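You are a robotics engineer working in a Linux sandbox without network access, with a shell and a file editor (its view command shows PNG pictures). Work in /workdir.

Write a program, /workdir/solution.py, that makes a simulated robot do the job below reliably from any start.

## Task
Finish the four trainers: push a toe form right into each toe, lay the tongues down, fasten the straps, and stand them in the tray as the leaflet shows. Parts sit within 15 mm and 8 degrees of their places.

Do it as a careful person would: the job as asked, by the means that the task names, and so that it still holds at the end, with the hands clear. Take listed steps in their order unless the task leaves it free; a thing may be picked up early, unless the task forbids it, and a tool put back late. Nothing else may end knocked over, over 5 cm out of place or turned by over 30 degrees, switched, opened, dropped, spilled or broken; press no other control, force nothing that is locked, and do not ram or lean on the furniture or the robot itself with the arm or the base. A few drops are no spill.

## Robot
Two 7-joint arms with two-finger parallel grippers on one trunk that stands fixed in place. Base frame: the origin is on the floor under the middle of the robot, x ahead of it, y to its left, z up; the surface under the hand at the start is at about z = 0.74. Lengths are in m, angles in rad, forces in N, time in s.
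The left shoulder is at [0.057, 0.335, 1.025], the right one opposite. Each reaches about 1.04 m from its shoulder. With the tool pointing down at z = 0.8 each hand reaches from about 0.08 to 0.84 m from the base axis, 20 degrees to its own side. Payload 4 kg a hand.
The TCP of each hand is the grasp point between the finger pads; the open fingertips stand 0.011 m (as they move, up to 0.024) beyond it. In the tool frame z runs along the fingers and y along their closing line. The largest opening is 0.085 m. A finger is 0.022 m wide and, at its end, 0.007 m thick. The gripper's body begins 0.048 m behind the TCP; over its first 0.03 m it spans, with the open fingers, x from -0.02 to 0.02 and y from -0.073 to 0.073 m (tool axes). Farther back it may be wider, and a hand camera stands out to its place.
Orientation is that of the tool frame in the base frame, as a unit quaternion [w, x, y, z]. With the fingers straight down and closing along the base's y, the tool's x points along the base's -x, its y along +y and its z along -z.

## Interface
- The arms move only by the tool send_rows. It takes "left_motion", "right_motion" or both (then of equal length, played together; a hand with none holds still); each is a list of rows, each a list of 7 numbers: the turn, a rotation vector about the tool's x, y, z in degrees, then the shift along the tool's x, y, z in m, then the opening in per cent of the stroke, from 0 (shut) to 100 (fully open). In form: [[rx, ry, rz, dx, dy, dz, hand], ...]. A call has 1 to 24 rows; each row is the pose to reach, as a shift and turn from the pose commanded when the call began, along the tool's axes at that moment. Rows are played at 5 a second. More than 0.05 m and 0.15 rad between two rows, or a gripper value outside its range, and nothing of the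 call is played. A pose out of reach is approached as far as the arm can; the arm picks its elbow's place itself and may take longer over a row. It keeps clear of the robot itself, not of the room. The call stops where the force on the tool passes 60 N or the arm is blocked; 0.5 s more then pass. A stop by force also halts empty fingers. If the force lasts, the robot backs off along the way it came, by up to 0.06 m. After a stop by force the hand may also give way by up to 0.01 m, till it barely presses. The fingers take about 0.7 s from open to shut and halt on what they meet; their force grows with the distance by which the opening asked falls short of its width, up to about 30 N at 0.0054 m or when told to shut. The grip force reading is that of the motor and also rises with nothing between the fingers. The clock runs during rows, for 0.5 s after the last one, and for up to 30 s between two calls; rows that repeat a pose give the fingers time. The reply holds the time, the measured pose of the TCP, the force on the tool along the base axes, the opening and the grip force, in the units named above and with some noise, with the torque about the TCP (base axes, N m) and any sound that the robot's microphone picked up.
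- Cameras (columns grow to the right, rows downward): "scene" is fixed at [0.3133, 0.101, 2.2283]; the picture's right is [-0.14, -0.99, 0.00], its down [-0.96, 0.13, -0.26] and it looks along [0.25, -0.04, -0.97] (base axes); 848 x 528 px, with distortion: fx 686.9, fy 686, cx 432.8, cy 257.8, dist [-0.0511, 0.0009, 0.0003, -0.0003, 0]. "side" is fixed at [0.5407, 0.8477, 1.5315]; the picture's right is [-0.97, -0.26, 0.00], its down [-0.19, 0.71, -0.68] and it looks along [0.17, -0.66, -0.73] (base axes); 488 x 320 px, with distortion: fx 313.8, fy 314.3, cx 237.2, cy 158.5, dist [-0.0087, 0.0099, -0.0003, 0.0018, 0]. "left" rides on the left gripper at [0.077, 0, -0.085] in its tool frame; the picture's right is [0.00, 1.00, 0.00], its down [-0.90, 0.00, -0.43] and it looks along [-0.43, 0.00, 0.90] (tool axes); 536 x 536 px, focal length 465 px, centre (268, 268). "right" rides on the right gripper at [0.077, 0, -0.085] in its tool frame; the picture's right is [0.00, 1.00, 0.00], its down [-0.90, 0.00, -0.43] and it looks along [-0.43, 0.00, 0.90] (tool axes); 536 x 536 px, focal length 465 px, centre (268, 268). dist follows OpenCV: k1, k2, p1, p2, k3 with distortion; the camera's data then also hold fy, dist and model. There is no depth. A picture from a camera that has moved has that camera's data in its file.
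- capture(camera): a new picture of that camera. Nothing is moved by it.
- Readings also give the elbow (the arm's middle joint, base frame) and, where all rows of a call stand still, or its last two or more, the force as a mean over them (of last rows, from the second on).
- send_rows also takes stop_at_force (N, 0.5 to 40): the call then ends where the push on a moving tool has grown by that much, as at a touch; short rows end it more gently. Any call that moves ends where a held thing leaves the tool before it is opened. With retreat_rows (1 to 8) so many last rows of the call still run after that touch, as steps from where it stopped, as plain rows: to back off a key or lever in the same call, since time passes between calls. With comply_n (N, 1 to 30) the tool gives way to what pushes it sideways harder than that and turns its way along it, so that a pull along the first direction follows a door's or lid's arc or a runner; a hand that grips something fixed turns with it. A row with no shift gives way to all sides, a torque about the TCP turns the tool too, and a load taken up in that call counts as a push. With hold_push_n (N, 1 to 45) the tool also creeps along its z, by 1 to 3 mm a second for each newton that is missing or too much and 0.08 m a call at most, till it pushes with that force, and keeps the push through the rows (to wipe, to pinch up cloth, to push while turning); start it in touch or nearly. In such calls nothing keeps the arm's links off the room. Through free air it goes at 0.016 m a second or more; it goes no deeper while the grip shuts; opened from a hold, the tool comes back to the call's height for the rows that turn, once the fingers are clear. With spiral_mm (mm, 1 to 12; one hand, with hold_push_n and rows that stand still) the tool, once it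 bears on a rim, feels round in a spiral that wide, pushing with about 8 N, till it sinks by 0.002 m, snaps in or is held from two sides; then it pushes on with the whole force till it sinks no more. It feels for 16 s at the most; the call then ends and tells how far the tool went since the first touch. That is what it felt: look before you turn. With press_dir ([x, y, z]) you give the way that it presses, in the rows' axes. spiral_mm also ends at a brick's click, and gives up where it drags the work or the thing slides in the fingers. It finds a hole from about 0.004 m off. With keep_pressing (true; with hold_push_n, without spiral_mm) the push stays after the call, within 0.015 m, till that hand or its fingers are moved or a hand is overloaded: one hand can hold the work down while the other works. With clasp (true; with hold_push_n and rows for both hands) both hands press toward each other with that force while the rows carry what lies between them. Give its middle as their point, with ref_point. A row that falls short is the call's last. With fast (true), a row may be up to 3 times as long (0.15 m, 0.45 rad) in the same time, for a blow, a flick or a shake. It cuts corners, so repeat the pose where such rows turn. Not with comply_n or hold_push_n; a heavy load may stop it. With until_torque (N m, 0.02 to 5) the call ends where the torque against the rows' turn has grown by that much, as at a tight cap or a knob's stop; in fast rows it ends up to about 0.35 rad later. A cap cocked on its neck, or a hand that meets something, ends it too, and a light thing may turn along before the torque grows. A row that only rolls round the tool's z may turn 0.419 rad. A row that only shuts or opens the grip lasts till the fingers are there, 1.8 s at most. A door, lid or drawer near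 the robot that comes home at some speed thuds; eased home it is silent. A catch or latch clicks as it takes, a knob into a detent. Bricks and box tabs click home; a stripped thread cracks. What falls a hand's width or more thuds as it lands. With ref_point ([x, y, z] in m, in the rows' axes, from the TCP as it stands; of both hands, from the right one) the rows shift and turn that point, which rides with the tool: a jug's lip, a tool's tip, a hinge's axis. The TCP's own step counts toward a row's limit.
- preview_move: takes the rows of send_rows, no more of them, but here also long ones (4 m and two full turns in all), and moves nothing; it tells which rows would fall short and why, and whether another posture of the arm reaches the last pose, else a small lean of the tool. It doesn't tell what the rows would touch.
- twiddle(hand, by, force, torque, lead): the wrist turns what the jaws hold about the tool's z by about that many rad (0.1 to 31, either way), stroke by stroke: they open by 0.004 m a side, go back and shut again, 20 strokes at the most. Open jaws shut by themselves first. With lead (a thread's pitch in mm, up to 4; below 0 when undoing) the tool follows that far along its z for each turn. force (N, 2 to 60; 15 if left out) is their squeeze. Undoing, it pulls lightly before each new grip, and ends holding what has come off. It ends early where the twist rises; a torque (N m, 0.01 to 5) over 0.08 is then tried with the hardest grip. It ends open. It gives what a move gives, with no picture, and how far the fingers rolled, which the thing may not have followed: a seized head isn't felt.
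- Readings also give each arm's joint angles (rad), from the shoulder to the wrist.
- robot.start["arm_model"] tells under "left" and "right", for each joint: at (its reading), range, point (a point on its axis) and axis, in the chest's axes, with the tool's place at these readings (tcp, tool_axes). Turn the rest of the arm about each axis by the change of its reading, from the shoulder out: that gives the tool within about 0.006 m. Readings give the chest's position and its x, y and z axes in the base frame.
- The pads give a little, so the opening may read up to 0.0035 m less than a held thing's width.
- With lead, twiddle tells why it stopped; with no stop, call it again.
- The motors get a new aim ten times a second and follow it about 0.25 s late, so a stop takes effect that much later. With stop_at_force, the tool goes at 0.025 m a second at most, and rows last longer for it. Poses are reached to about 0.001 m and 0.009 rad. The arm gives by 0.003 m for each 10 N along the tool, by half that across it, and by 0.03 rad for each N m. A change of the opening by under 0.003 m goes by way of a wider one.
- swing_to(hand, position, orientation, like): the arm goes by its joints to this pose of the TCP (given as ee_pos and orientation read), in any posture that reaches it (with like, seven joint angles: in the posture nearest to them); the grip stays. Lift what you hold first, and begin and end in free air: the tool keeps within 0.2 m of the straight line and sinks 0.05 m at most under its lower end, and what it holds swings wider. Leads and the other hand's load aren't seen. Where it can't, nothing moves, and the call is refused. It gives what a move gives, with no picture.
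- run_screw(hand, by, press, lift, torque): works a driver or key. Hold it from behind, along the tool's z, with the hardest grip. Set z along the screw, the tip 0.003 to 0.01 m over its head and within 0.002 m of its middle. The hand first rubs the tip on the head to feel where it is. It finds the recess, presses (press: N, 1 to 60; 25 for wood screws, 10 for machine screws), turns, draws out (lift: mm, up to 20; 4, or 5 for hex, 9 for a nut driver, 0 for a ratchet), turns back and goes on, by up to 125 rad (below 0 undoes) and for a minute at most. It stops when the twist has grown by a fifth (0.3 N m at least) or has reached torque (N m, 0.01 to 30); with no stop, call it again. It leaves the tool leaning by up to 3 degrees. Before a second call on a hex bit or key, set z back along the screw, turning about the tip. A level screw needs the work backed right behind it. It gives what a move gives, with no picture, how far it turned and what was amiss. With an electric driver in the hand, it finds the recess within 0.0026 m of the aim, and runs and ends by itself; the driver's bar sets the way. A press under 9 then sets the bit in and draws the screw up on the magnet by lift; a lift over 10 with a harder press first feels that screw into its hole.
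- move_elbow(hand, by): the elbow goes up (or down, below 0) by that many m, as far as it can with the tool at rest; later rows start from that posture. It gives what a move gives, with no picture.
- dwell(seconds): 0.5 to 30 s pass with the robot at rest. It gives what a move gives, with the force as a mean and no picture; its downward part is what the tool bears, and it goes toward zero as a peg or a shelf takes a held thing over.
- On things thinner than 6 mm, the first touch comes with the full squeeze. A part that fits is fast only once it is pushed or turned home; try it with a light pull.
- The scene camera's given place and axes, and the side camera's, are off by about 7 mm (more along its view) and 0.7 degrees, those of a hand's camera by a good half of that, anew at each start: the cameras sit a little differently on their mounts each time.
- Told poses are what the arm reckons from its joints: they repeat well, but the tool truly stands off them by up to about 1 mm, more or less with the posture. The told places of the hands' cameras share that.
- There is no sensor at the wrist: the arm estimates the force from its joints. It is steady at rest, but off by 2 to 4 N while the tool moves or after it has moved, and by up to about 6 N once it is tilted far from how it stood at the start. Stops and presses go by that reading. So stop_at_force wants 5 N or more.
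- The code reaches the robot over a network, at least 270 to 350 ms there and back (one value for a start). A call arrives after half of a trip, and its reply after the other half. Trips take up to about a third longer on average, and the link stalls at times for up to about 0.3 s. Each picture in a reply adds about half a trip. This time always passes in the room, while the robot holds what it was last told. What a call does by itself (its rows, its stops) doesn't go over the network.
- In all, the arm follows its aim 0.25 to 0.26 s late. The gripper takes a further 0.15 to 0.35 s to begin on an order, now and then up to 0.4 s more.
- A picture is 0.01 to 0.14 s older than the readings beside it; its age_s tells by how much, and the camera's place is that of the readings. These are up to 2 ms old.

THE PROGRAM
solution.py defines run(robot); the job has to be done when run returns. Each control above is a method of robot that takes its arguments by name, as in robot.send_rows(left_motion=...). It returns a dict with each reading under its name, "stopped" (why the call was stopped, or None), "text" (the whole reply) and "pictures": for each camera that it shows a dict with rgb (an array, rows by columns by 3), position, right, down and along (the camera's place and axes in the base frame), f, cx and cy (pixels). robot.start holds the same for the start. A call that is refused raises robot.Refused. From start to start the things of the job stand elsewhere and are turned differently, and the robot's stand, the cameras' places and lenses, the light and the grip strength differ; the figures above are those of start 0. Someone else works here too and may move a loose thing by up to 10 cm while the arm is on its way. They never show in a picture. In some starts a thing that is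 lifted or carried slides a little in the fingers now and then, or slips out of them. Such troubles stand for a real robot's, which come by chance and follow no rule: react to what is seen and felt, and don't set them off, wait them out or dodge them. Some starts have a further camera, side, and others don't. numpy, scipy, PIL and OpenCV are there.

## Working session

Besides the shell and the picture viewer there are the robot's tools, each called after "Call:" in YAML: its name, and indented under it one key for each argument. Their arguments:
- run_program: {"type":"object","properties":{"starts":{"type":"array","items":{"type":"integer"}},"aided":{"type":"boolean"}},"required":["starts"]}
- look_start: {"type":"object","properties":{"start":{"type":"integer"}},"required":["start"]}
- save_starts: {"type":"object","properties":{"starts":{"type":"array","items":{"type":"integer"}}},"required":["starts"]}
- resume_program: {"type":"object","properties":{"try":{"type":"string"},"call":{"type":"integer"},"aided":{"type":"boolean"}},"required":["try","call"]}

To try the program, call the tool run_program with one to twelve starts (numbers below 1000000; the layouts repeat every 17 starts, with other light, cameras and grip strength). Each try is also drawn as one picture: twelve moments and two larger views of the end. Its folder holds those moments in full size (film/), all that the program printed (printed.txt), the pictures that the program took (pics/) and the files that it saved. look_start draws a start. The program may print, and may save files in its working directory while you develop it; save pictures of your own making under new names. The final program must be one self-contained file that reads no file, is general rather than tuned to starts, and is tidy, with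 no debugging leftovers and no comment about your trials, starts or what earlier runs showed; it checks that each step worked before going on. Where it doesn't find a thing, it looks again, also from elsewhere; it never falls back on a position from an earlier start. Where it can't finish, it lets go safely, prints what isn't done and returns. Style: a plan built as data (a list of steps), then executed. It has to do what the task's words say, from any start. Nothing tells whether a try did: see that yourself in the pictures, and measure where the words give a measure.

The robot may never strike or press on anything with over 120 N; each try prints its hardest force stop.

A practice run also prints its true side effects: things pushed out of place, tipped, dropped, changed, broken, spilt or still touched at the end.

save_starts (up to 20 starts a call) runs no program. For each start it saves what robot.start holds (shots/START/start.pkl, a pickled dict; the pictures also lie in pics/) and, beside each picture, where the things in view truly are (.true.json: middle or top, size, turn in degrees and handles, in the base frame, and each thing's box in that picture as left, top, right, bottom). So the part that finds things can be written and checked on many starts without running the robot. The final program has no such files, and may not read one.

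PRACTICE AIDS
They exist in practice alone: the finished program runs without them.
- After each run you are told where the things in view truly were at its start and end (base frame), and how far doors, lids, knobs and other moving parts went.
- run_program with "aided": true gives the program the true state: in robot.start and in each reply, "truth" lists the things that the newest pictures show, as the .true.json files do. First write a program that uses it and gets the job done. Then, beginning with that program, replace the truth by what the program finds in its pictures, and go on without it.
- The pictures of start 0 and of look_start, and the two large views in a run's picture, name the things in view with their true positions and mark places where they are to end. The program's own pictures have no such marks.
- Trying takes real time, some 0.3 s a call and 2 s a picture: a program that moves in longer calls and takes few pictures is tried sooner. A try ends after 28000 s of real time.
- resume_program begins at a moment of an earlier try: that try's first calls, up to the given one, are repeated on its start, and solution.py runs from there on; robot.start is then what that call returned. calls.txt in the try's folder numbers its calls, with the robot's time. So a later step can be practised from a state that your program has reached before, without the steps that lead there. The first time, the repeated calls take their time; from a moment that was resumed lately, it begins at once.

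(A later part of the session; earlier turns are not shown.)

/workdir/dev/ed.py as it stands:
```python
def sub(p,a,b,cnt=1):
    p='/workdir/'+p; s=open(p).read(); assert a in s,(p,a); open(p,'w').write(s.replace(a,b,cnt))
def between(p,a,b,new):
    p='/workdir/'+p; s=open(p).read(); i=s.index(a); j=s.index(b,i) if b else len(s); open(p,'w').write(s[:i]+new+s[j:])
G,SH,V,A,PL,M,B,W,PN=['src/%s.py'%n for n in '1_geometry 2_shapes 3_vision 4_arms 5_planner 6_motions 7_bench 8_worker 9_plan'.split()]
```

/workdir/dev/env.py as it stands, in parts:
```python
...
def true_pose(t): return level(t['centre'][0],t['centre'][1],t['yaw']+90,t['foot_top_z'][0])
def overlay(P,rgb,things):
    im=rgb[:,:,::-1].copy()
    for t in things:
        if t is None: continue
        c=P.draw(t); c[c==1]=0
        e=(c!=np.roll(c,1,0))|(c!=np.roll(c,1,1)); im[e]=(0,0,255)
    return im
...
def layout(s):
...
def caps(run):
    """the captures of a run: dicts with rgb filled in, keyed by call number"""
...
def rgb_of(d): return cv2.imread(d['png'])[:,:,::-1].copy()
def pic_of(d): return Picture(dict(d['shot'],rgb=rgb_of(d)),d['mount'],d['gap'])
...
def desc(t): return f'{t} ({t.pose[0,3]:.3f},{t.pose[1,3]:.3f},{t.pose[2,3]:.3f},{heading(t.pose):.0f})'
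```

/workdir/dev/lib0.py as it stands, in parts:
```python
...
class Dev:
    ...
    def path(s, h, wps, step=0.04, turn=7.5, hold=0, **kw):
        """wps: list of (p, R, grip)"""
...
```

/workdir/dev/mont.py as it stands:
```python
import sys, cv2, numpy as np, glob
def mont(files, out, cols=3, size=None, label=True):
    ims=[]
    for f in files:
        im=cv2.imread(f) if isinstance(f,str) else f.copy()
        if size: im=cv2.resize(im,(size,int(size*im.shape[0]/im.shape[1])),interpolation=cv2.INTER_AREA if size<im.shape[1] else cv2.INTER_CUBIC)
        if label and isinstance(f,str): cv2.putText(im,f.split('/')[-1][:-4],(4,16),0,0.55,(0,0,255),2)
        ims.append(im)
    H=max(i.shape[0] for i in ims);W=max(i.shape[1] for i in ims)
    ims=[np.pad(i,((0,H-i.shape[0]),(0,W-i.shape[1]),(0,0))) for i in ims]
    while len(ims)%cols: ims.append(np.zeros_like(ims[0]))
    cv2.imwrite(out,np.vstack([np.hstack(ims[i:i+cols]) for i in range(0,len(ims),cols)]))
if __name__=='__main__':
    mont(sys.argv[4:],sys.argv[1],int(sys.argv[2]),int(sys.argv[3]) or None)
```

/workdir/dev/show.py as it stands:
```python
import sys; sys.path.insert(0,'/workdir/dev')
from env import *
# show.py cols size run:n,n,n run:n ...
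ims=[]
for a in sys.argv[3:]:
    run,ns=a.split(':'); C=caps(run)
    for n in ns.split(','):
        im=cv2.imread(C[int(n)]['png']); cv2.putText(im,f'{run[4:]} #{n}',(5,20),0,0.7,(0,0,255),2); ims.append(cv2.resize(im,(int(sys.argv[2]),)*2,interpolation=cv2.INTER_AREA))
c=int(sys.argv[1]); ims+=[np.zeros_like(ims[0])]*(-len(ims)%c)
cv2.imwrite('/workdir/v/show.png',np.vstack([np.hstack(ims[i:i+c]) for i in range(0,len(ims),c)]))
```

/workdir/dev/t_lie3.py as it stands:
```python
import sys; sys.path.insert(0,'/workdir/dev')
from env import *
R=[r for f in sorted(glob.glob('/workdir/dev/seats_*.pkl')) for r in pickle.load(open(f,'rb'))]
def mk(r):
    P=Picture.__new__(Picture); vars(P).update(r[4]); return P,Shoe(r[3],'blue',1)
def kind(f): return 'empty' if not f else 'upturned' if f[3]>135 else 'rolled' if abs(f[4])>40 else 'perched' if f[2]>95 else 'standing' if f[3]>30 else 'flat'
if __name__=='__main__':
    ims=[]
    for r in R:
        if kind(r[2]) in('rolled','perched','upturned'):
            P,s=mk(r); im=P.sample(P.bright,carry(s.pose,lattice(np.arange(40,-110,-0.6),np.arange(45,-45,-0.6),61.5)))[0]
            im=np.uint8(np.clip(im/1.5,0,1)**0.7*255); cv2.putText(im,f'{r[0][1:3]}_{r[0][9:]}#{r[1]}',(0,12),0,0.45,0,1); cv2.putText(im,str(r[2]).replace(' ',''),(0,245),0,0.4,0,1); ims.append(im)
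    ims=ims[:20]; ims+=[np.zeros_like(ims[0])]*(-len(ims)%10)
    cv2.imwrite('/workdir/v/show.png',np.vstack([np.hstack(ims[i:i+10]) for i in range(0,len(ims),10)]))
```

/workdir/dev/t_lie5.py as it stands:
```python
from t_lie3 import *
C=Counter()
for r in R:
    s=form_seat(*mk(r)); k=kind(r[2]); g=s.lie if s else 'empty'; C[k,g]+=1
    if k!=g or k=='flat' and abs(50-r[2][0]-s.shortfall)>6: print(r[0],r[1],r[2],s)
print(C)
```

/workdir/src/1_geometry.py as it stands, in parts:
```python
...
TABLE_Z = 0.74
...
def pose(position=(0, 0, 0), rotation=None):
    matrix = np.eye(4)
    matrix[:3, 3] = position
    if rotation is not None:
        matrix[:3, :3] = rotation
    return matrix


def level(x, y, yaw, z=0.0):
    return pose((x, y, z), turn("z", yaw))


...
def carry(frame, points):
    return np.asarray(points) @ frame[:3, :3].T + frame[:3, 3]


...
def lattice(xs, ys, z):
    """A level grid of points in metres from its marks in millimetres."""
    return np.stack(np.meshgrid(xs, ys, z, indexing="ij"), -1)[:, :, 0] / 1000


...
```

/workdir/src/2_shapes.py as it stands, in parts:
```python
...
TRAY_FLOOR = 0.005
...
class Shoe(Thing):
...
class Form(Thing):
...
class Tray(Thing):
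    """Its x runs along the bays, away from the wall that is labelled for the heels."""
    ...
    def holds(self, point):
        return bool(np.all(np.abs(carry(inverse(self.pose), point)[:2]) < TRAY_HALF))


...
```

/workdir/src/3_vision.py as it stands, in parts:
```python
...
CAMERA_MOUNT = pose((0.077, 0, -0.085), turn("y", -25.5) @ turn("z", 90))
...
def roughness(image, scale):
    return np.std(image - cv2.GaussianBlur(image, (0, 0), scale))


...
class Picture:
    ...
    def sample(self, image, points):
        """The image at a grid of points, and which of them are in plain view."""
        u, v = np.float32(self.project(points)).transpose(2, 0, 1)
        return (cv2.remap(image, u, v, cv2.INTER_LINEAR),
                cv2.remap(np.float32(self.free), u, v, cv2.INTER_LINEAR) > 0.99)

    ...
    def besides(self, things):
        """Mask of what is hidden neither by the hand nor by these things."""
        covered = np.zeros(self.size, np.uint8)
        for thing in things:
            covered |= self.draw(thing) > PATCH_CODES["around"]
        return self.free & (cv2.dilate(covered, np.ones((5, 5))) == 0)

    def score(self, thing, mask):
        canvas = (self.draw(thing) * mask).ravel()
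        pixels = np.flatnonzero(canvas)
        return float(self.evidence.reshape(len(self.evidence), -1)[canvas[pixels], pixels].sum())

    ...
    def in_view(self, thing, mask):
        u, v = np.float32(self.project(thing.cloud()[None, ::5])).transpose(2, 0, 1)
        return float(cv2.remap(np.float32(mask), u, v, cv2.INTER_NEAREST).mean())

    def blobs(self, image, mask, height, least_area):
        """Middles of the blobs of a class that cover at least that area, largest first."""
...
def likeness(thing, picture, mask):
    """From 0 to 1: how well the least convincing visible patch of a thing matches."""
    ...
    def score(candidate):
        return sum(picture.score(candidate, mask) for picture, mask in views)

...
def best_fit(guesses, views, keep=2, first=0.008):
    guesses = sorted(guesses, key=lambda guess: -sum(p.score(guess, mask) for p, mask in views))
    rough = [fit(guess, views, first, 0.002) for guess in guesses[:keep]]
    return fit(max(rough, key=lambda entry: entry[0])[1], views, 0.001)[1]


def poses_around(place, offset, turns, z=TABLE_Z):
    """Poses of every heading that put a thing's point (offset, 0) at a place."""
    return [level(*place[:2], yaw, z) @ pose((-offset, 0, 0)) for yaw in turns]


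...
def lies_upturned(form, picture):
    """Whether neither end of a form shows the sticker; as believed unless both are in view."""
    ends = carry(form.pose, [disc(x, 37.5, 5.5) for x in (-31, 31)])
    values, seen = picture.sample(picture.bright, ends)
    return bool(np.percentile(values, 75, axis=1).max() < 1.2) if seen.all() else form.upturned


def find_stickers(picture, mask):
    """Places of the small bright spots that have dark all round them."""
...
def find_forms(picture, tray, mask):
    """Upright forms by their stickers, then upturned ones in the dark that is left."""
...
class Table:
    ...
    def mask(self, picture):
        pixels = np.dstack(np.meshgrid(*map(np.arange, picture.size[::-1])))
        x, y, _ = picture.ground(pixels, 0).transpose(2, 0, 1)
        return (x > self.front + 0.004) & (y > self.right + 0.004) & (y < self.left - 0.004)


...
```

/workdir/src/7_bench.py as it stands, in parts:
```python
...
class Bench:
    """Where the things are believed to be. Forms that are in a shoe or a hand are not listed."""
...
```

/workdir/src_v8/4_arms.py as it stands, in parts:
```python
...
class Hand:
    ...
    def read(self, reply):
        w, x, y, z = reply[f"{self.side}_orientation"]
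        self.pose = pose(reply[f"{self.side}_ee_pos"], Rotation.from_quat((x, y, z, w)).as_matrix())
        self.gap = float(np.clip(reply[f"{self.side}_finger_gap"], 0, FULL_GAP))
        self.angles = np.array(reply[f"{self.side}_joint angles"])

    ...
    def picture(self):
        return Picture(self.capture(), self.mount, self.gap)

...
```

```bash
cd /workdir && cat dev/log.py dev/x4.py; cat dev/s.py | head -80; ls dev runs | head -150 | tr '\n' ' '; nproc
```

```text
# ======================= development logging (not part of the solution) =======================
import pickle as _pk, copy as _cp, time as _tm, traceback as _tb, sys as _sys
class _Spy:
    def __init__(s, r): s.r = r; s.start = r.start; s.Refused = r.Refused; s.n = 0; s.t = 0; s.truth = []; s.prev = {}; s.worker = None; s.hold = (None,); s.setbacks = 0
    def __getattr__(s, name):
        f = getattr(s.r, name)
        def call(**kw):
            s.n += 1
            try: rep = f(**kw)
            except s.r.Refused as e:
                print(f'   #{s.n} REFUSED {name} {e}'); raise
            s.t = rep.get('t', s.t)
            if rep.get('truth'): s.truth = rep['truth']; s.watch()
            odd = [l for l in rep['text'].split('\n') if l and not l.startswith(('left_', 'right_', 'chest', 't:', 'stops so')) and 'joints allow' not in l]
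            if name != 'capture' and (odd or rep['stopped']):
                h = kw.get('hand') or ('left' if 'left_motion' in kw else 'right')
                print(f'   #{s.n} {name}', ' | '.join(odd)[:260], rep[h + '_contact_force'])
            if name != 'capture' and s.worker and s.truth and hasattr(s.worker, 'bench'):
                try: s.detail(name, kw, rep)
                except Exception as e: print('LOG', repr(e))
            if name == 'capture':
                w = s.worker; h = [h for h in w.hands if h.side == kw['camera']][0]
                stack = [f.name for f in _tb.extract_stack()][::-1]
                tag = '<'.join(n for n in stack[1:stack.index('run')] if n not in ('capture', 'picture', 'call', 'show', 'wrapper', '<listcomp>', '<genexpr>'))
                dump = lambda t: (type(t).__name__, {k: v for k, v in vars(t).items() if k != 'seat'})
                _pk.dump(dict(tag=tag, t=s.t, shot={k: v for k, v in rep['pictures'][h.side].items() if k != 'rgb'}, side=h.side, mount=h.mount, gap=h.gap, load=dump(h.load) if h.load else None, things=[dump(t) for t in w.bench.things()], truth=s.truth), open(f'cap_{s.n:03d}.pkl', 'wb'))
            return rep
        return call
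    def detail(s, name, kw, rep):
        side = kw.get('hand') or ('left' if 'left_motion' in kw else 'right'); h = [h for h in s.worker.hands if h.side == side][0]
        w, x, y, z = rep[side + '_orientation']; T = pose(rep[side + '_ee_pos'], Rotation.from_quat((x, y, z, w)).as_matrix())
        stack = [f for f in _tb.extract_stack() if hasattr(Worker, f.name) or f.name == '_run']
        out = f'#{s.n} t{s.t:.0f} {stack[-1].name}:{stack[-1].lineno} {side[0]} {np.round(T[:3,3],3)} g{1000*rep[side + "_finger_gap"]:.1f} F{rep[side + "_contact_force"]}'
        near = sorted((t for t in s.truth if 'yaw' in t and t['name'] != 'pair tray'), key=lambda t: math.dist(t['centre'], T[:3, 3]))
        if h.load:
            want = 'toe form' if isinstance(h.load, Form) else str(h.load); P = T @ h.load.pose
            t = [t for t in near if t['name'] == want]
            if t:
                t = t[0]; off = np.round(1000 * carry(inverse(P), t['centre']) - (0, 0, 20 if want == 'toe form' else 53)); tilt = t['tilt'] - math.degrees(math.acos(min(1, P[2, 2])))
                out += f' inhand {off} dtilt {tilt:.0f} dyaw {wrapped(t["yaw"] + 90 - heading(P)):.0f}'
                key = np.r_[off, tilt / 2]
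                if s.hold[0] is not h.load: s.hold = (h.load, np.zeros(4))
                if np.abs(key - s.hold[1]).max() > 4: print('      INHAND', out); s.hold = (h.load, key)
        shoe = [t for t in near if t['name'].endswith('trainer')]
        if shoe and math.dist(shoe[0]['centre'], T[:3, 3]) < 0.16:
            k = [k for k in s.worker.bench.shoes if str(k) == shoe[0]['name']]
            if k: out += ' | ' + s.about(k[0])
        open('detail.txt', 'a').write(out + '\n')
    def watch(s):
        k = 0
        for t in s.truth:
            if 'yaw' not in t: continue
            key = t['name']
            if key == 'toe form':
                key += str(k); k += 1
                if sum(u['name'] == 'toe form' for u in s.truth) < 4: continue
            p = np.array(t['centre']); q = s.prev.get(key); s.prev[key] = p
            if q is not None and np.linalg.norm(p - q) > 0.006 and q[2] < 0.80 and p[2] < 0.80 and not any(h.load and math.dist(h.pose[:3, 3], q) < 0.07 for h in s.worker.hands):
                print(f'      #{s.n} TRUE MOVE {key} {q} -> {p} yaw {t["yaw"]} tilt {t["tilt"]}')
    def about(s, thing):
        name = {'form': 'toe form', 'tray': 'pair tray'}.get(str(thing), str(thing))
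        out = f'{thing} ({thing.pose[0,3]:.3f},{thing.pose[1,3]:.3f},{heading(thing.pose):.0f})'
        ts = [t for t in s.truth if t['name'] == name]
        if not ts: return out
        t = min(ts, key=lambda t: math.dist(t['centre'][:2], thing.pose[:2, 3])); T = level(*t['centre'][:2], t['yaw'] + 90, 0.74)
        out += ' err(%.1f,%.1f,%.1f) z%.3f tilt%s' % (*(thing.pose[:2, 3] - T[:2, 3]) * 1000, wrapped(heading(thing.pose) - heading(T)), t['foot_top_z'][0], t['tilt'])
        if isinstance(thing, Shoe):
            out += ' T/S ' + str([k['now'] for part in ('tongue', 'strap') for k in s.truth if k['name'] == name[:-7] + part])
            for f in s.truth:
                if f['name'] == 'toe form' and math.dist(f['centre'], t['centre']) < 0.075:
                    out += f" form {np.round(carry(inverse(T), f['centre']) * 1000)} t{f['tilt']} y{wrapped(f['yaw'] - t['yaw']):.0f}"
        return out
def _wrap(name, spy):
    f = getattr(Worker, name)
    def show(a):
        if isinstance(a, Motion):
            R = a.legs[0].goals[-1]; g = a.purpose[0] if isinstance(a.purpose, tuple) else a.purpose
            pred = f' -> ({g[0,3]:.3f},{g[1,3]:.3f},{heading(g):.0f})' if isinstance(g, np.ndarray) else ''
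            return pred + f'[{a.hand.side} cost {a.cost:.1f} at {np.round(R[:3,3],3)} yaw {heading(R):.0f} tilt {math.degrees(math.acos(-R[2,2])):.0f} roll {math.degrees(math.asin(R[2,1])):.0f}]'
        return getattr(a, 'side', None) if isinstance(a, Hand) else getattr(a, '__name__', str(a))
    def wrapper(self, *a, **k):
        if name not in ('look_at', 'inspect'): print(f'#{spy.n} t{spy.t:.0f} {name}', *[show(x) for x in a if not isinstance(x, np.ndarray)])
        r = f(self, *a, **k)
        if name == 'look_at': print(f'  #{spy.n} saw', spy.about(a[0]))
        if name == 'inspect': print('       state', *(('None', 0) if not a[0].seat else (a[0].seat.lie, 0) if a[0].seat.lie != 'flat' else (a[0].seat.shortfall, a[0].seat.skew)), int(a[0].tongue_down), int(a[0].strapped))
        if name == 'recover':
            spy.setbacks = spy.setbacks + 1
            if spy.setbacks > 14: raise RuntimeError('too many setbacks')
        return r
    setattr(Worker, name, wrapper)
_run = run
def run(robot):
    spy = _Spy(robot); init = Worker.__init__
    def spied(self, r): spy.worker = self; init(self, r)
    Worker.__init__ = spied
    for n in ('look_at', 'inspect', 'move_form', 'insert_form', 'put_back', 'nudge_form', 'put_form_in', 'stroke', 'ease_form', 'move_shoe', 'search', 'recover', 'read_label', 'right_shoe', 'extract_form'):
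        if hasattr(Worker, n): _wrap(n, spy)
    try: _run(spy)
    except Exception: print(_tb.format_exc())
    print('END', spy.n, 'calls', spy.t, 's; cpu', round(_tm.process_time()))
    print('\n' * 2490)


# ================= experiment: steering and drops =================
import random as _rd
np.set_printoptions(precision=3, suppress=True, linewidth=200)
def _run(spy):
    W = Worker(spy); B = W.bench; W.survey(); rng = _rd.Random(int(1e6 * B.tray.pose[0, 3]))
    def forms_true(): return [t for t in spy.truth if t['name'] == 'toe form']
    def tp(t): return level(*t['centre'][:2], t['yaw'] + 90, max(t['foot_top_z'][0], 0.74))
    look = W.look_at
    def quick_look(thing):
        if not isinstance(thing, Form): return look(thing)
        thing.pose = tp(min(forms_true(), key=lambda t: math.dist(t['centre'], thing.pose[:3, 3])))
    W.look_at = quick_look; W.glance = lambda hand, thing: None
    shoes = sorted(B.shoes, key=lambda s: -s.pose[1, 3]); shoe = shoes[1]
    carry_out(W, Step('fill', shoe, W.fill, lambda s: s.filled))
    def tail():
        t = [t for t in spy.truth if t['name'] == str(shoe)][0]; shoe.pose = tp(t)
        f = min(forms_true(), key=lambda f: math.dist(f['centre'], t['centre']))
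        return 1000 * carry(inverse(shoe.pose), f['centre'])[1] - 55 * math.sin(math.radians(f['yaw'] - t['yaw']))
    def steer(y1, gap, z, xin, k):
        y0 = tail(); print('STEER', round(y0), '->', y1, 'gap', gap, 'z', z, 'x', xin, 'k', k)
        def at(x, y, z): return (x, y, z, aim(0, 8, k * y))
        fam = lambda hand, s: [strokes(hand, s, s, 0, [at(-32, 0, 125)], [at(-32, 0, z), at(-25, y0, z), at(xin, y0, z), at(xin, y1, z), at(-26, y1, z)], [at(-32, 0, z), at(-32, 0, 125)], (gap, gap))]
        hand, (lead, stroke, away, _) = W.begin(W.best(fam, shoe), 'steer'); hand.must_move(lead)
        for g in stroke:
            hand.move([g], 0.005, touch=10); print('    ', spy.about(shoe).split('trainer')[1][20:], round(hand.gap * 1000))
        hand.move(away, 0.01); W.rise(hand)
    if shoe.filled:
        for side, gap, z, xin, k in ((1, 0.024, 55, -8, 0.8), (-1, 0.024, 52, -6, 0.8), (1, 0.020, 56, -6, 0)):
            with suppress(Setback):
                steer(21 * side, 0.022, 54, -7, 0.8); W.inspect(shoe)
                steer(-3 * side, gap, z, xin, k); print('RESULT tail', round(tail()))
    drops = [0]; odd = []
    things = B.things; B.things = lambda *but: things(*but) + odd
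    def drop(form, target, chosen):
        hand, (hover, down, lift, way, arrive, near, *_) = W.begin(chosen, 'pick')
        hand.must_move(hover + down, 0.02); hand.take(form, chosen.purpose[0]); B.forms.remove(form)
        path = subdivided(hand.asked_pose, lift, 0.013) + way + arrive * 8 + subdivided(arrive[-1], near, 0.015)
        k = rng.randrange(5, len(path)); hand.move(path[:k - 3], 0.041); part = (path + [path[-1]] * 3)[k - 3:k + 3]
        rows = [np.r_[Rotation.from_matrix(c[:3, :3]).as_rotvec(degrees=True), c[:3, 3], 53 if i < 2 else 70].tolist() for i, c in enumerate(inverse(hand.asked_pose) @ np.array(part))]
        before = [t['centre'] for t in forms_true() if t['centre'][2] < 0.79 or any(math.dist(t['centre'], o.pose[:3, 3]) < 0.04 for o in odd)]
        F = path[k] @ hand.load.pose; hand.load = None
        hand.read(spy.send_rows(**{hand.side + '_motion': rows})); hand.asked_pose, hand.asked_gap = hand.pose, 0.0595
        hand.move([hand.pose] * 6); hand.set_gap(0.085); W.rise(hand); W.retire(hand); drops[0] += 1
        new = [t for t in forms_true() if all(math.dist(t['centre'], b) > 0.012 for b in before)]
        print(f'DROP #{spy.n} row {k}/{2 + len(way)} at', F[:3, 3], 'dip %.0f' % math.degrees(math.acos(F[2, 2])), 'rel', (1000 * carry(inverse(target.pose), F[:3, 3])).round(), 'front', B.table.front.round(3), '=>', [(t['centre'], t['yaw'], t['tilt']) for t in new])
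        for t in new[:1]:
            near_shoe = min(B.shoes, key=lambda s: math.dist(s.pose[:3, 3], t['centre']))
            print('     by', near_shoe, (1000 * carry(inverse(near_shoe.pose), t['centre'])).round(), 'tray', (1000 * carry(inverse(B.tray.pose), t['centre'])).round(), [k['now'] for k in spy.truth if k['name'].endswith(('strap', 'tongue'))])
            if t['centre'][2] < 0.7: continue
            if t['tilt'] < 3 and t['centre'][2] < 0.77: B.forms.append(Form(tp(t))); continue
            odd.append(Form(level(*t['centre'][:2], t['yaw'] + 90, t['centre'][2] - 0.02)))
            spot = np.array(t['centre'])
            for yaw, slant in ((0, 8), (50, 35), (-50, 35)):
                for h in sorted(W.hands, key=lambda h: abs(h.arm.shoulder[1] - spot[1] + yaw / 250)):
                    m = B.planner().best([o for o in looks(h, spot, 0.34, B.table, [yaw]) if o.cost - abs(yaw) / 60 > slant / 10 - 0.35])
                    if m: W.begin(m, 'look')[0].capture(); break
    W.insert_form = drop
    while B.forms and drops[0] < 8:
        try: W.put_form_in(rng.choice([s for s in shoes if s is not shoe and any(abs(f.pose[1, 3] - s.pose[1, 3]) < 0.45 for f in B.forms) and W.best(insertions, s)]))
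        except Setback as e: print('SETBACK', e); W.recover(); drops[0] += 1
"""s.py RUN [start ...] : one compact line per try"""
import sys,re,glob
run=sys.argv[1]; want=sys.argv[2:]
for d in sorted(glob.glob(f'/workdir/runs/{run}_start*')):
    s=d.split('_start')[1]
    if want and s not in want: continue
    o=[]; last=None; act=None
    for l in open(d+'/printed.txt'):
        l=l.rstrip()
        if not l.strip(' .'): continue
        m=re.match(r'#(\d+) t\d+ (\w+) ?(.*)',l)
        if m:
            n,fn,rest=m.groups()
            k={'insert_form':'P','move_form':'D','put_back':'back','pick_form':'P','set_form_down':'D','nudge_form':'N','search':'?','recover':None,'read_label':None,'move_shoe':'M','ease_form':'E','extract_form':'X','right_shoe':'RS'}.get(fn,fn)
            if fn=='put_form_in': k='\n  #'+n+' I:'+''.join(w[0] for w in rest.split()[:2])
            if fn=='stroke': k={'heel_strokes':'H','form_pushes':'U','form_presses':'S','form_steerings':'Y','tongue_strokes':'T','strap_strokes':'St'}.get(rest.split()[3],rest.split()[3])
            if 'form_tippings' in rest: k='Tip'
            if fn=='move_shoe': k='M'+''.join(w[0] for w in rest.split()[:2])
            if fn=='search': k='?'+''.join(w[0] for w in rest.split()[:2])
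            if k: o.append(k); act=fn if fn!='search' else act
            if k in('T','St'): act=None
            continue
        m=re.match(r'  #(\d+) saw (\w)\w+ (\w)\w+ trainer.* form \[(.*?)\] (t\d+ y-?\d+)',l)
        if m:
            st='('+','.join(x.rstrip('.') for x in m.group(4).split())+' '+m.group(5)+')'
            if act in('pick_form','insert_form','stroke','put_form_in','ease_form'): o.append(st if st!=last else '='); last=st; act=None; show=True
            else: show=False
            continue
        if l.startswith('  #') and 'saw' in l: show=False; continue
        if l.startswith('       state'):
            if show and o[-1]!='=': o[-1]+='s'+'/'.join(x.replace('.0','') for x in l.split()[1:3])
            continue
        if 'TRUE MOVE' in l:
            continue
        if 'INHAND' in l: o.append('~'); continue
        m=re.match(r'   #(\d+) (\w+) (.*)',l)
        if m:
            t=m.group(3); k='t' if 'as much as was asked' in t else 'LEFT' if 'left the' in t or 'leaves' in t else 'reach' if 'out of reach' in t else 'thud' if 'thud' in t else 'click' if 'click' in t else m.group(2)[:3]+':'+t[:40]
            if k!='click': o.append(k+('#'+m.group(1) if k!='t' else ''))
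            continue
        if l.startswith('not done'): o.append('ND'); continue
        if l.startswith('END'): o.append('\n  '+l); continue
        if l.startswith(('  File','    ','Traceback')): continue
        o.append('['+l.split(': ')[-1].replace(' trainer','').replace('the ','').replace('is not where it was','moved').replace('found no way to','noway').replace('is nowhere to be seen','unseen').replace('has no proper hold','nohold')[:48]+']')
    out=' '.join(o)
    out=re.sub(r'( \S+(?: \S+){0,9}?)\1{2,}',lambda m:m.group(1)+'...x%d'%(len(m.group(0))//len(m.group(1))),out)
    print('==',s,out)
dev: build.sh cal.py crop.py d.sh e1.py e2.py e3.py e4.py e5.py e6.py e7.py ed.py env.py errs.py geo.py grips.py inhand.py last.sh lay.py leaflets.pkl lib0.py log.py mont.py mounts8.pkl nudges.py p.sh picks.py planall.sh plantest.py planview.py s.py seats_a.pkl seats_b.pkl show.py slips.py straps.py t_glance.py t_lie.py t_lie2.py t_lie3.py t_lie4.py t_lie5.py t_track.py t_up.py t_up2.py t_yaw.py t_yaw2.py t_yaw3.py views9.pkl x0.py x1.py x1_027.py x1_030.py x2.py x3.py x4.py x5.py x5s.py xs.sh  runs: 002_start0 003_start0 004_start9 005_start5 006_start5 007_start5 008_start10 008_start12 008_start21 008_start24 008_start32 008_start40 009_start1 009_start12 009_start6 009_start7 010_start7 011_start7 012_start12 013_start12 014_start12 015_start12 016_start12 017_start1 017_start12 018_start1 018_start12 019_start100 019_start101 019_start102 019_start104 019_start105 019_start107 019_start111 019_start12 020_start104 020_start105 021_start104 021_start105 022_start105 023_start105 024_start105 025_start105 026_start102 026_start105 026_start120 026_start121 026_start122 026_start123 026_start124 026_start125 026_start126 026_start127 027_start121 028_start102 028_start120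 028_start121 028_start123 028_start124 028_start125 028_start126 028_start127 029_start121 030_start100 030_start107 030_start111 030_start12 030_start121 030_start124 030_start138 030_start155 031_start102 031_start121 031_start124 031_start125 031_start128 031_start129 031_start130 031_start131 031_start132 031_start133 031_start134 031_start135 032_start102 032_start122 032_start125 032_start128 032_start129 2
```

```bash
cd /workdir && cat > /tmp/e.py <<'EOF'
exec(open('/workdir/dev/ed.py').read())
between(V,'def find_forms(','def plain_blobs','''def find_forms(picture, tray, mask):
    """Forms by their stickers, which tells neighbours apart, and then in the dark that is left."""
    def fitted(guesses, first):
        return best_fit(guesses, [(picture, mask & picture.besides(found))], 3, first)

    def round_about(place, offset):
        floor = TABLE_Z + (TRAY_FLOOR if tray and tray.holds(place) else 0)
        return map(Form, poses_around(place, offset, range(0, 360, 15), floor))

    def holes_ahead(frame):
        nose = carry(frame, lattice(range(30, 47), range(-14, 15), 10))
        return roughness(np.log(picture.sample(picture.bright, nose)[0] + 0.05), 2.5)

    def convinces(form):
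        own = mask & picture.besides(other for other in found if other is not form)
        return picture.in_view(form, own) > 0.6 and likeness(form, picture, own) > 0.72

    found = []
    for sticker in find_stickers(picture, mask):
        found.append(fitted(round_about(sticker, -0.031), 0.004))
    for middle in picture.blobs(picture.classes["dark"], mask & picture.besides(found), 0.02, 0.0014):
        form = fitted(round_about(middle, 0), 0.016)
        frames = [form.pose, form.pose @ level(0, 0, 180)]
        upturned = Form(min(frames, key=holes_ahead), True)
        found.append(fitted([upturned] if lies_upturned(form, picture) else map(Form, frames), 0.008))
    return list(filter(convinces, found))


''')
EOF
python3 /tmp/e.py && time python3 dev/t_up.py > /tmp/up.txt; head -1 /tmp/up.txt; grep -c ^False /tmp/up.txt; grep ^False /tmp/up.txt | head -40; python3 dev/t_lie5.py | tail -1
```

```text
415
17
False True 028_start121 272 171 NOT FOUND 0.72
False True 028_start121 274 171 NOT FOUND 0.71
False True 028_start121 278 171 True 0.83 [2. 6.] 7 0.78
False True 028_start121 411 173 NOT FOUND 0.76
False True 028_start121 413 173 NOT FOUND 0.83
False True 028_start121 425 173 NOT FOUND 0.83
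False True 031_start131 230 169 False 0.89 [  5. -11.] 6 0.72
False False 031_start133 289 0 NOT FOUND 1.0
False True 032_start132 196 169 True 0.83 [7. 2.] 3 0.98
False True 032_start132 275 169 True 0.82 [3. 6.] 2 0.95
False True 032_start132 277 169 NOT FOUND 0.74
False True 034_start131 359 156 True 0.57 [-1.  3.] 10 1.0
False True 034_start131 546 147 NOT FOUND 1.0
False False 034_start131 546 0 NOT FOUND 1.0
False True 034_start131 548 147 NOT FOUND 1.0
False True 034_start131 550 147 NOT FOUND 1.0
False True 034_start131 552 147 NOT FOUND 1.0
Counter({('flat', 'flat'): 326, ('empty', 'empty'): 138, ('standing', 'standing'): 38, ('rolled', 'rolled'): 17, ('upturned', 'rolled'): 5, ('perched', 'standing'): 1, ('standing', 'perched'): 1, ('standing', 'flat'): 1, ('perched', 'perched'): 1, ('perched', 'rolled'): 1})
real	1m44.989s
user	3m1.926s
sys	0m9.925s
```

```bash
cd /workdir && python3 dev/show.py 3 420 031_start133:289 034_start131:546,359 028_start121:413,272 031_start131:230
```

```text
(no output)
```

View /workdir/v/show.png

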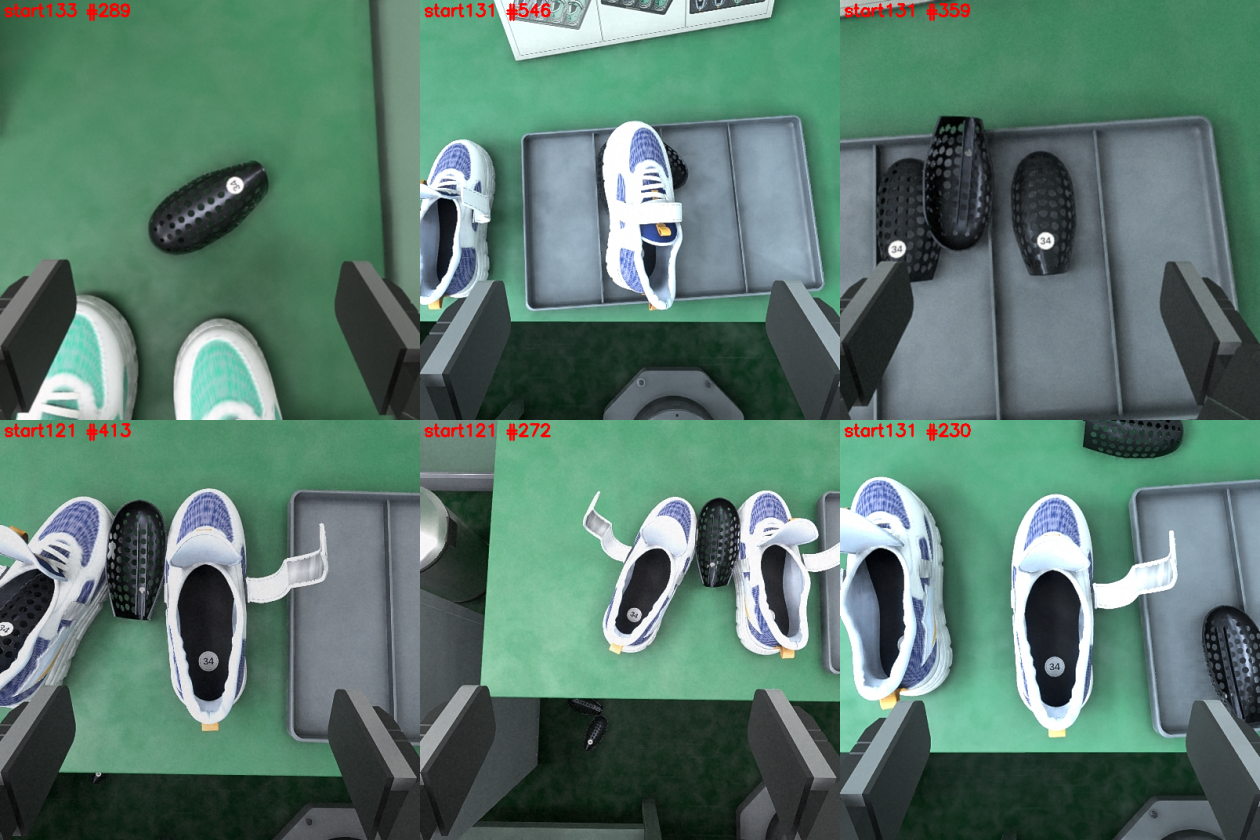

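```bash
cd /workdir && cat > /tmp/t.py <<'EOF'
import sys; sys.path.insert(0,'/workdir/dev')
from env import *
for run,n in (('031_start133',289),('028_start121',413),('028_start121',272)):
    d=caps(run)[n]; table=layout(int(run.split('start')[1])%17)[4]
    B=Bench(); B.table=table
    B.shoes=[Shoe(**v) for k,v in d['things'] if k=='Shoe']; B.tray=([Tray(**v) for k,v in d['things'] if k=='Tray'] or [None])[0]
    P=pic_of(d); mask=B.mask(P,Form(None))
    st=find_stickers(P,mask); print(run,n,st, [(t['centre'],t['yaw']) for t in d['truth'] if t['name']=='toe form'])
    for s in st:
        f=best_fit(map(Form,poses_around(s,-0.031,range(0,360,15))),[(P,mask)],3,0.004); print(desc(f),likeness(f,P,mask),P.in_view(f,mask))
    bl=P.blobs(P.classes['dark'],mask,0.02,0.0014); print(bl)
    for s in bl:
        f=best_fit(map(Form,poses_around(s,0,range(0,360,15))),[(P,mask)],3,0.016); print(desc(f),likeness(f,P,mask),P.in_view(f,mask),lies_upturned(f,P))
        f=best_fit([Form(f.pose,True),Form(f.pose@level(0,0,180),True)],[(P,mask)],3,0.008); print(desc(f),likeness(f,P,mask),P.in_view(f,mask))
EOF
python3 /tmp/t.py
```

```text
031_start133 289 [array([ 0.895, -0.342,  0.78 ]), array([ 0.875, -0.319,  0.78 ])] [([0.726, 0.375, 0.783], -88.0), ([0.728, 0.549, 0.783], -80.0), ([0.733, -0.215, 0.783], -97.0), ([0.879, -0.317, 0.76], 32.0)]
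form (0.879,-0.317,0.740,122) 0.92308706 1.0
form (0.879,-0.317,0.740,122) 0.924565 1.0
[array([ 0.877, -0.32 ,  0.76 ])]
form (0.879,-0.317,0.740,122) 0.92491925 1.0 False
form (0.879,-0.322,0.740,-56) 0.7008854 1.0
028_start121 413 [] [([0.424, 0.725, 0.011], 160.0), ([0.332, 0.688, 0.02], -117.0), ([0.644, 0.549, 0.798], -114.0), ([0.702, 0.456, 0.766], 86.0)]
[array([0.704, 0.457, 0.76 ])]
form (0.705,0.459,0.740,174) 0.66946477 0.7931034564971924 True
form (0.702,0.457,0.740,175) 0.7852762 0.8103448152542114
028_start121 272 [] [([0.424, 0.725, 0.011], 160.0), ([0.332, 0.688, 0.02], -117.0), ([0.817, -0.14, 0.76], -46.0), ([0.702, 0.455, 0.768], 87.0)]
[array([0.707, 0.456, 0.76 ])]
form (0.707,0.449,0.740,176) 0.6217617 0.7413793206214905 True
form (0.703,0.455,0.740,176) 0.7038758 0.7758620977401733
```

```bash
cd /workdir && cat > /tmp/e.py <<'EOF'
exec(open('/workdir/dev/ed.py').read())
sub(V,'''        found.append(fitted(round_about(sticker, -0.031), 0.004))
''','''        if all(math.dist(sticker[:2], form.pose[:2, 3]) > 0.045 for form in found):
            found.append(fitted(round_about(sticker, -0.031), 0.004))
''')
sub(V,'likeness(form, picture, own) > 0.72','likeness(form, picture, own) > 0.66')
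EOF
python3 /tmp/e.py && time python3 dev/t_up.py > /tmp/up.txt; head -1 /tmp/up.txt; grep -c ^False /tmp/up.txt; grep ^False /tmp/up.txt | head -40
```

```text
415
15
False True 028_start121 272 171 NOT FOUND 0.72
False True 028_start121 274 171 True 0.68 [ 8. -0.] 11 0.71
False True 028_start121 278 171 True 0.83 [2. 6.] 7 0.78
False True 028_start121 411 173 NOT FOUND 0.76
False True 028_start121 413 173 NOT FOUND 0.83
False True 031_start131 230 169 False 0.89 [  5. -11.] 6 0.72
False True 032_start132 196 169 True 0.83 [7. 2.] 3 0.98
False True 032_start132 275 169 True 0.82 [3. 6.] 2 0.95
False True 032_start132 277 169 NOT FOUND 0.74
False True 034_start131 359 156 True 0.57 [-1.  3.] 10 1.0
False True 034_start131 546 147 NOT FOUND 1.0
False False 034_start131 546 0 NOT FOUND 1.0
False True 034_start131 548 147 NOT FOUND 1.0
False True 034_start131 550 147 NOT FOUND 1.0
False True 034_start131 552 147 NOT FOUND 1.0
real	1m43.701s
user	3m7.092s
sys	0m8.487s
```

```bash
cd /workdir && cat > /tmp/t.py <<'EOF'
import sys; sys.path.insert(0,'/workdir/dev')
from env import *
ims=[]
for run,n in (('028_start121',413),('028_start121',411),('032_start132',277)):
    d=caps(run)[n]; table=layout(int(run.split('start')[1])%17)[4]
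    B=Bench(); B.table=table
    B.shoes=[Shoe(**v) for k,v in d['things'] if k=='Shoe']; B.tray=([Tray(**v) for k,v in d['things'] if k=='Tray'] or [None])[0]
    P=pic_of(d); mask=B.mask(P,Form(None))
    def holes_ahead(frame):
        nose = carry(frame, lattice(range(30, 47), range(-14, 15), 10))
        return roughness(np.log(P.sample(P.bright, nose)[0] + 0.05), 2.5)
    print(run,n,[(t['centre'],t['yaw'],t['tilt']) for t in d['truth'] if t['name']=='toe form' and t['tilt']>150])
    bl=P.blobs(P.classes['dark'],mask,0.02,0.0014); print(bl)
    for s in bl:
        f=best_fit(map(Form,poses_around(s,0,range(0,360,15))),[(P,mask)],3,0.016); print(desc(f),likeness(f,P,mask),P.in_view(f,mask),lies_upturned(f,P))
        for fr in (f.pose,f.pose@level(0,0,180)):
            g=best_fit([Form(fr,True)],[(P,mask)],3,0.008); print('   ',holes_ahead(fr),holes_ahead(g.pose),desc(g),likeness(g,P,mask),P.in_view(g,mask),P.score(g,mask))
    ims.append(overlay(P,rgb_of(d),B.shoes+[g]))
cv2.imwrite('v/a.png',np.hstack(ims))
EOF
python3 /tmp/t.py
```

```text
028_start121 413 [([0.424, 0.725, 0.011], 160.0, 169), ([0.702, 0.456, 0.766], 86.0, 173)]
[array([0.704, 0.457, 0.76 ])]
form (0.705,0.459,0.740,174) 0.66946477 0.7931034564971924 True
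    0.2428533 0.22871497 form (0.702,0.457,0.740,175) 0.7852762 0.8103448152542114 6898.83154296875
    0.12949356 0.1157269 form (0.709,0.458,0.740,0) 0.63735896 0.8448275923728943 6485.236328125
028_start121 411 [([0.424, 0.725, 0.011], 160.0, 169), ([0.702, 0.456, 0.766], 86.0, 173)]
[array([0.704, 0.457, 0.76 ])]
form (0.703,0.449,0.740,174) 0.5762993 0.7586206793785095 True
    0.18216416 0.20425092 form (0.703,0.455,0.740,177) 0.7298111 0.8103448152542114 7051.47900390625
    0.11231315 0.098171495 form (0.712,0.453,0.740,-9) 0.59731376 0.7241379022598267 6696.4140625
032_start132 277 [([0.846, -0.198, 0.751], -179.0, 169)]
[array([ 0.844, -0.163,  0.76 ]), array([ 0.855, -0.233,  0.76 ])]
form (0.857,-0.192,0.740,100) 0.77758515 0.8620689511299133 True
    0.14474374 0.11104803 form (0.839,-0.191,0.740,96) 0.8523537 0.7068965435028076 4618.81787109375
    0.15783858 0.1611899 form (0.841,-0.194,0.740,-74) 0.8208659 0.7241379022598267 4563.1796875
form (0.858,-0.192,0.740,100) 0.78076315 0.8620689511299133 True
    0.14327669 0.11208924 form (0.839,-0.191,0.740,96) 0.8524196 0.7068965435028076 4617.134765625
    0.16163298 0.16138195 form (0.841,-0.194,0.740,-74) 0.82044274 0.7241379022598267 4562.16259765625
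```

View /workdir/v/a.png

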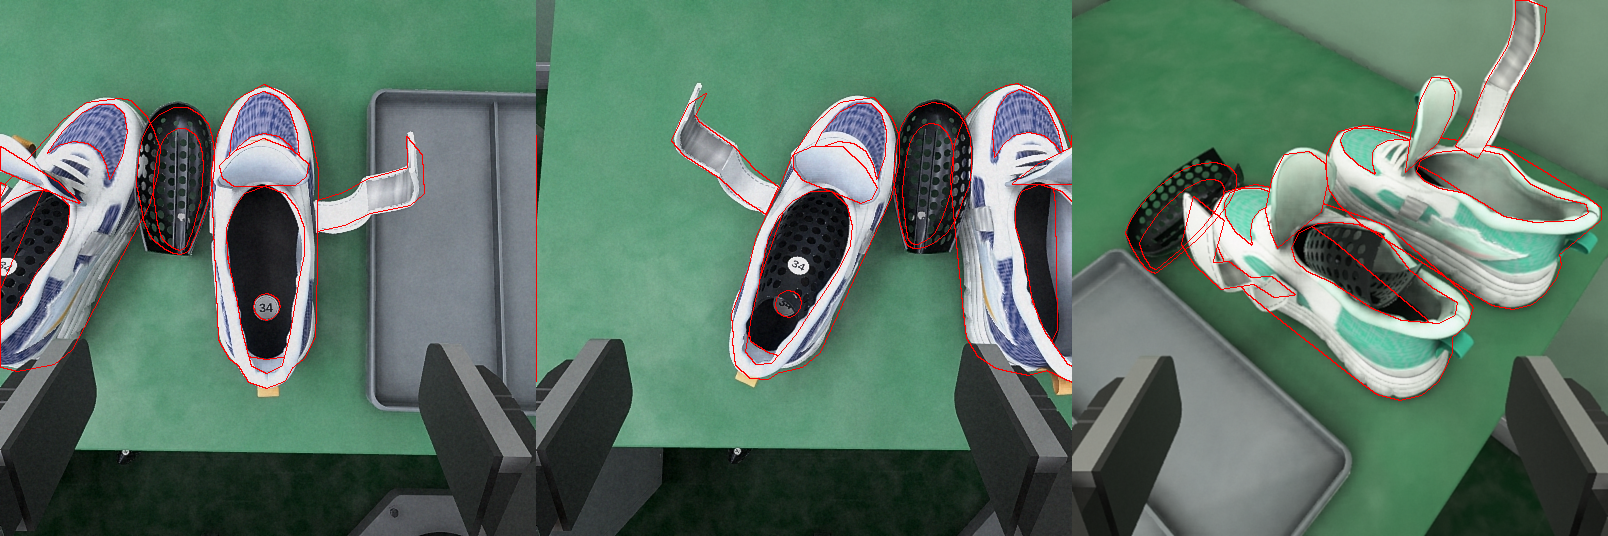

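```bash
cd /workdir && cat > /tmp/e.py <<'EOF'
exec(open('/workdir/dev/ed.py').read())
between(V,'    def convinces(form):','def plain_blobs','''    def is_new(place):
        return all(math.dist(place[:2], form.pose[:2, 3]) > 0.045 for form in found)

    def convinces(form):
        own = mask & picture.besides(other for other in found if other is not form)
        return picture.in_view(form, own) > 0.6 and likeness(form, picture, own) > 0.58

    found = []
    for sticker in filter(is_new, find_stickers(picture, mask)):
        found.append(fitted(round_about(sticker, -0.031), 0.004))
    blobs = picture.blobs(picture.classes["dark"], mask & picture.besides(found), 0.02, 0.0014)
    for middle in filter(is_new, blobs):
        form = fitted(round_about(middle, 0), 0.016)
        frames = [form.pose, form.pose @ level(0, 0, 180)]
        upturned = Form(min(frames, key=holes_ahead), True)
        found.append(fitted([upturned] if lies_upturned(form, picture) else map(Form, frames), 0.008))
    return list(filter(convinces, found))


''')
EOF
python3 /tmp/e.py; cat > dev/t_false.py <<'EOF'
import sys; sys.path.insert(0,'/workdir/dev')
from env import *
from multiprocessing import Pool
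def one(run):
    out=[]; table=layout(int(run.split('start')[1])%17)[4]; k=0
    for n,d in caps(run).items():
        if d['load'] or np.allclose(d['mount'],CAMERA_MOUNT) or 'glance' in d['tag'] or 'read_label' in d['tag']: continue
        B=Bench(); B.table=table
        B.shoes=[Shoe(**v) for k,v in d['things'] if k=='Shoe']; B.tray=([Tray(**v) for k,v in d['things'] if k=='Tray'] or [None])[0]
        if len(B.shoes)<4: continue
        for s in B.shoes:
            for t in d['truth']:
                if t['name']==str(s): s.pose=true_pose(t)
        P=pic_of(d); mask=B.mask(P,Form(None)); k+=1
        for g in find_forms(P,B.tray,mask):
            if all(math.dist(g.pose[:2,3],u['centre'][:2])>0.03 for u in d['truth'] if u['name']=='toe form'): out.append((run,n,'FALSE',desc(g),g.upturned,likeness(g,P,mask),P.in_view(g,mask)))
    return out+[(run,k)]
runs=[r.split('/')[-1] for r in sorted(glob.glob(f'/workdir/runs/{sys.argv[1]}_start*'))]
with Pool(2) as p: R=sum(p.map(one,runs),[])
for r in R: print(*r)
EOF
time python3 dev/t_false.py 03[14]
```

```text
031_start102 75
031_start121 0
031_start124 80
031_start125 86
031_start128 106
031_start129 93
031_start130 0
031_start131 64
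031_start132 73
031_start133 71
031_start134 220
031_start135 0
034_start124 102
034_start128 144
034_start129 81
034_start131 122
034_start134 90
034_start136 99
034_start137 78
034_start139 65
034_start140 97
real	3m19.928s
user	5m57.947s
sys	0m2.624s
```

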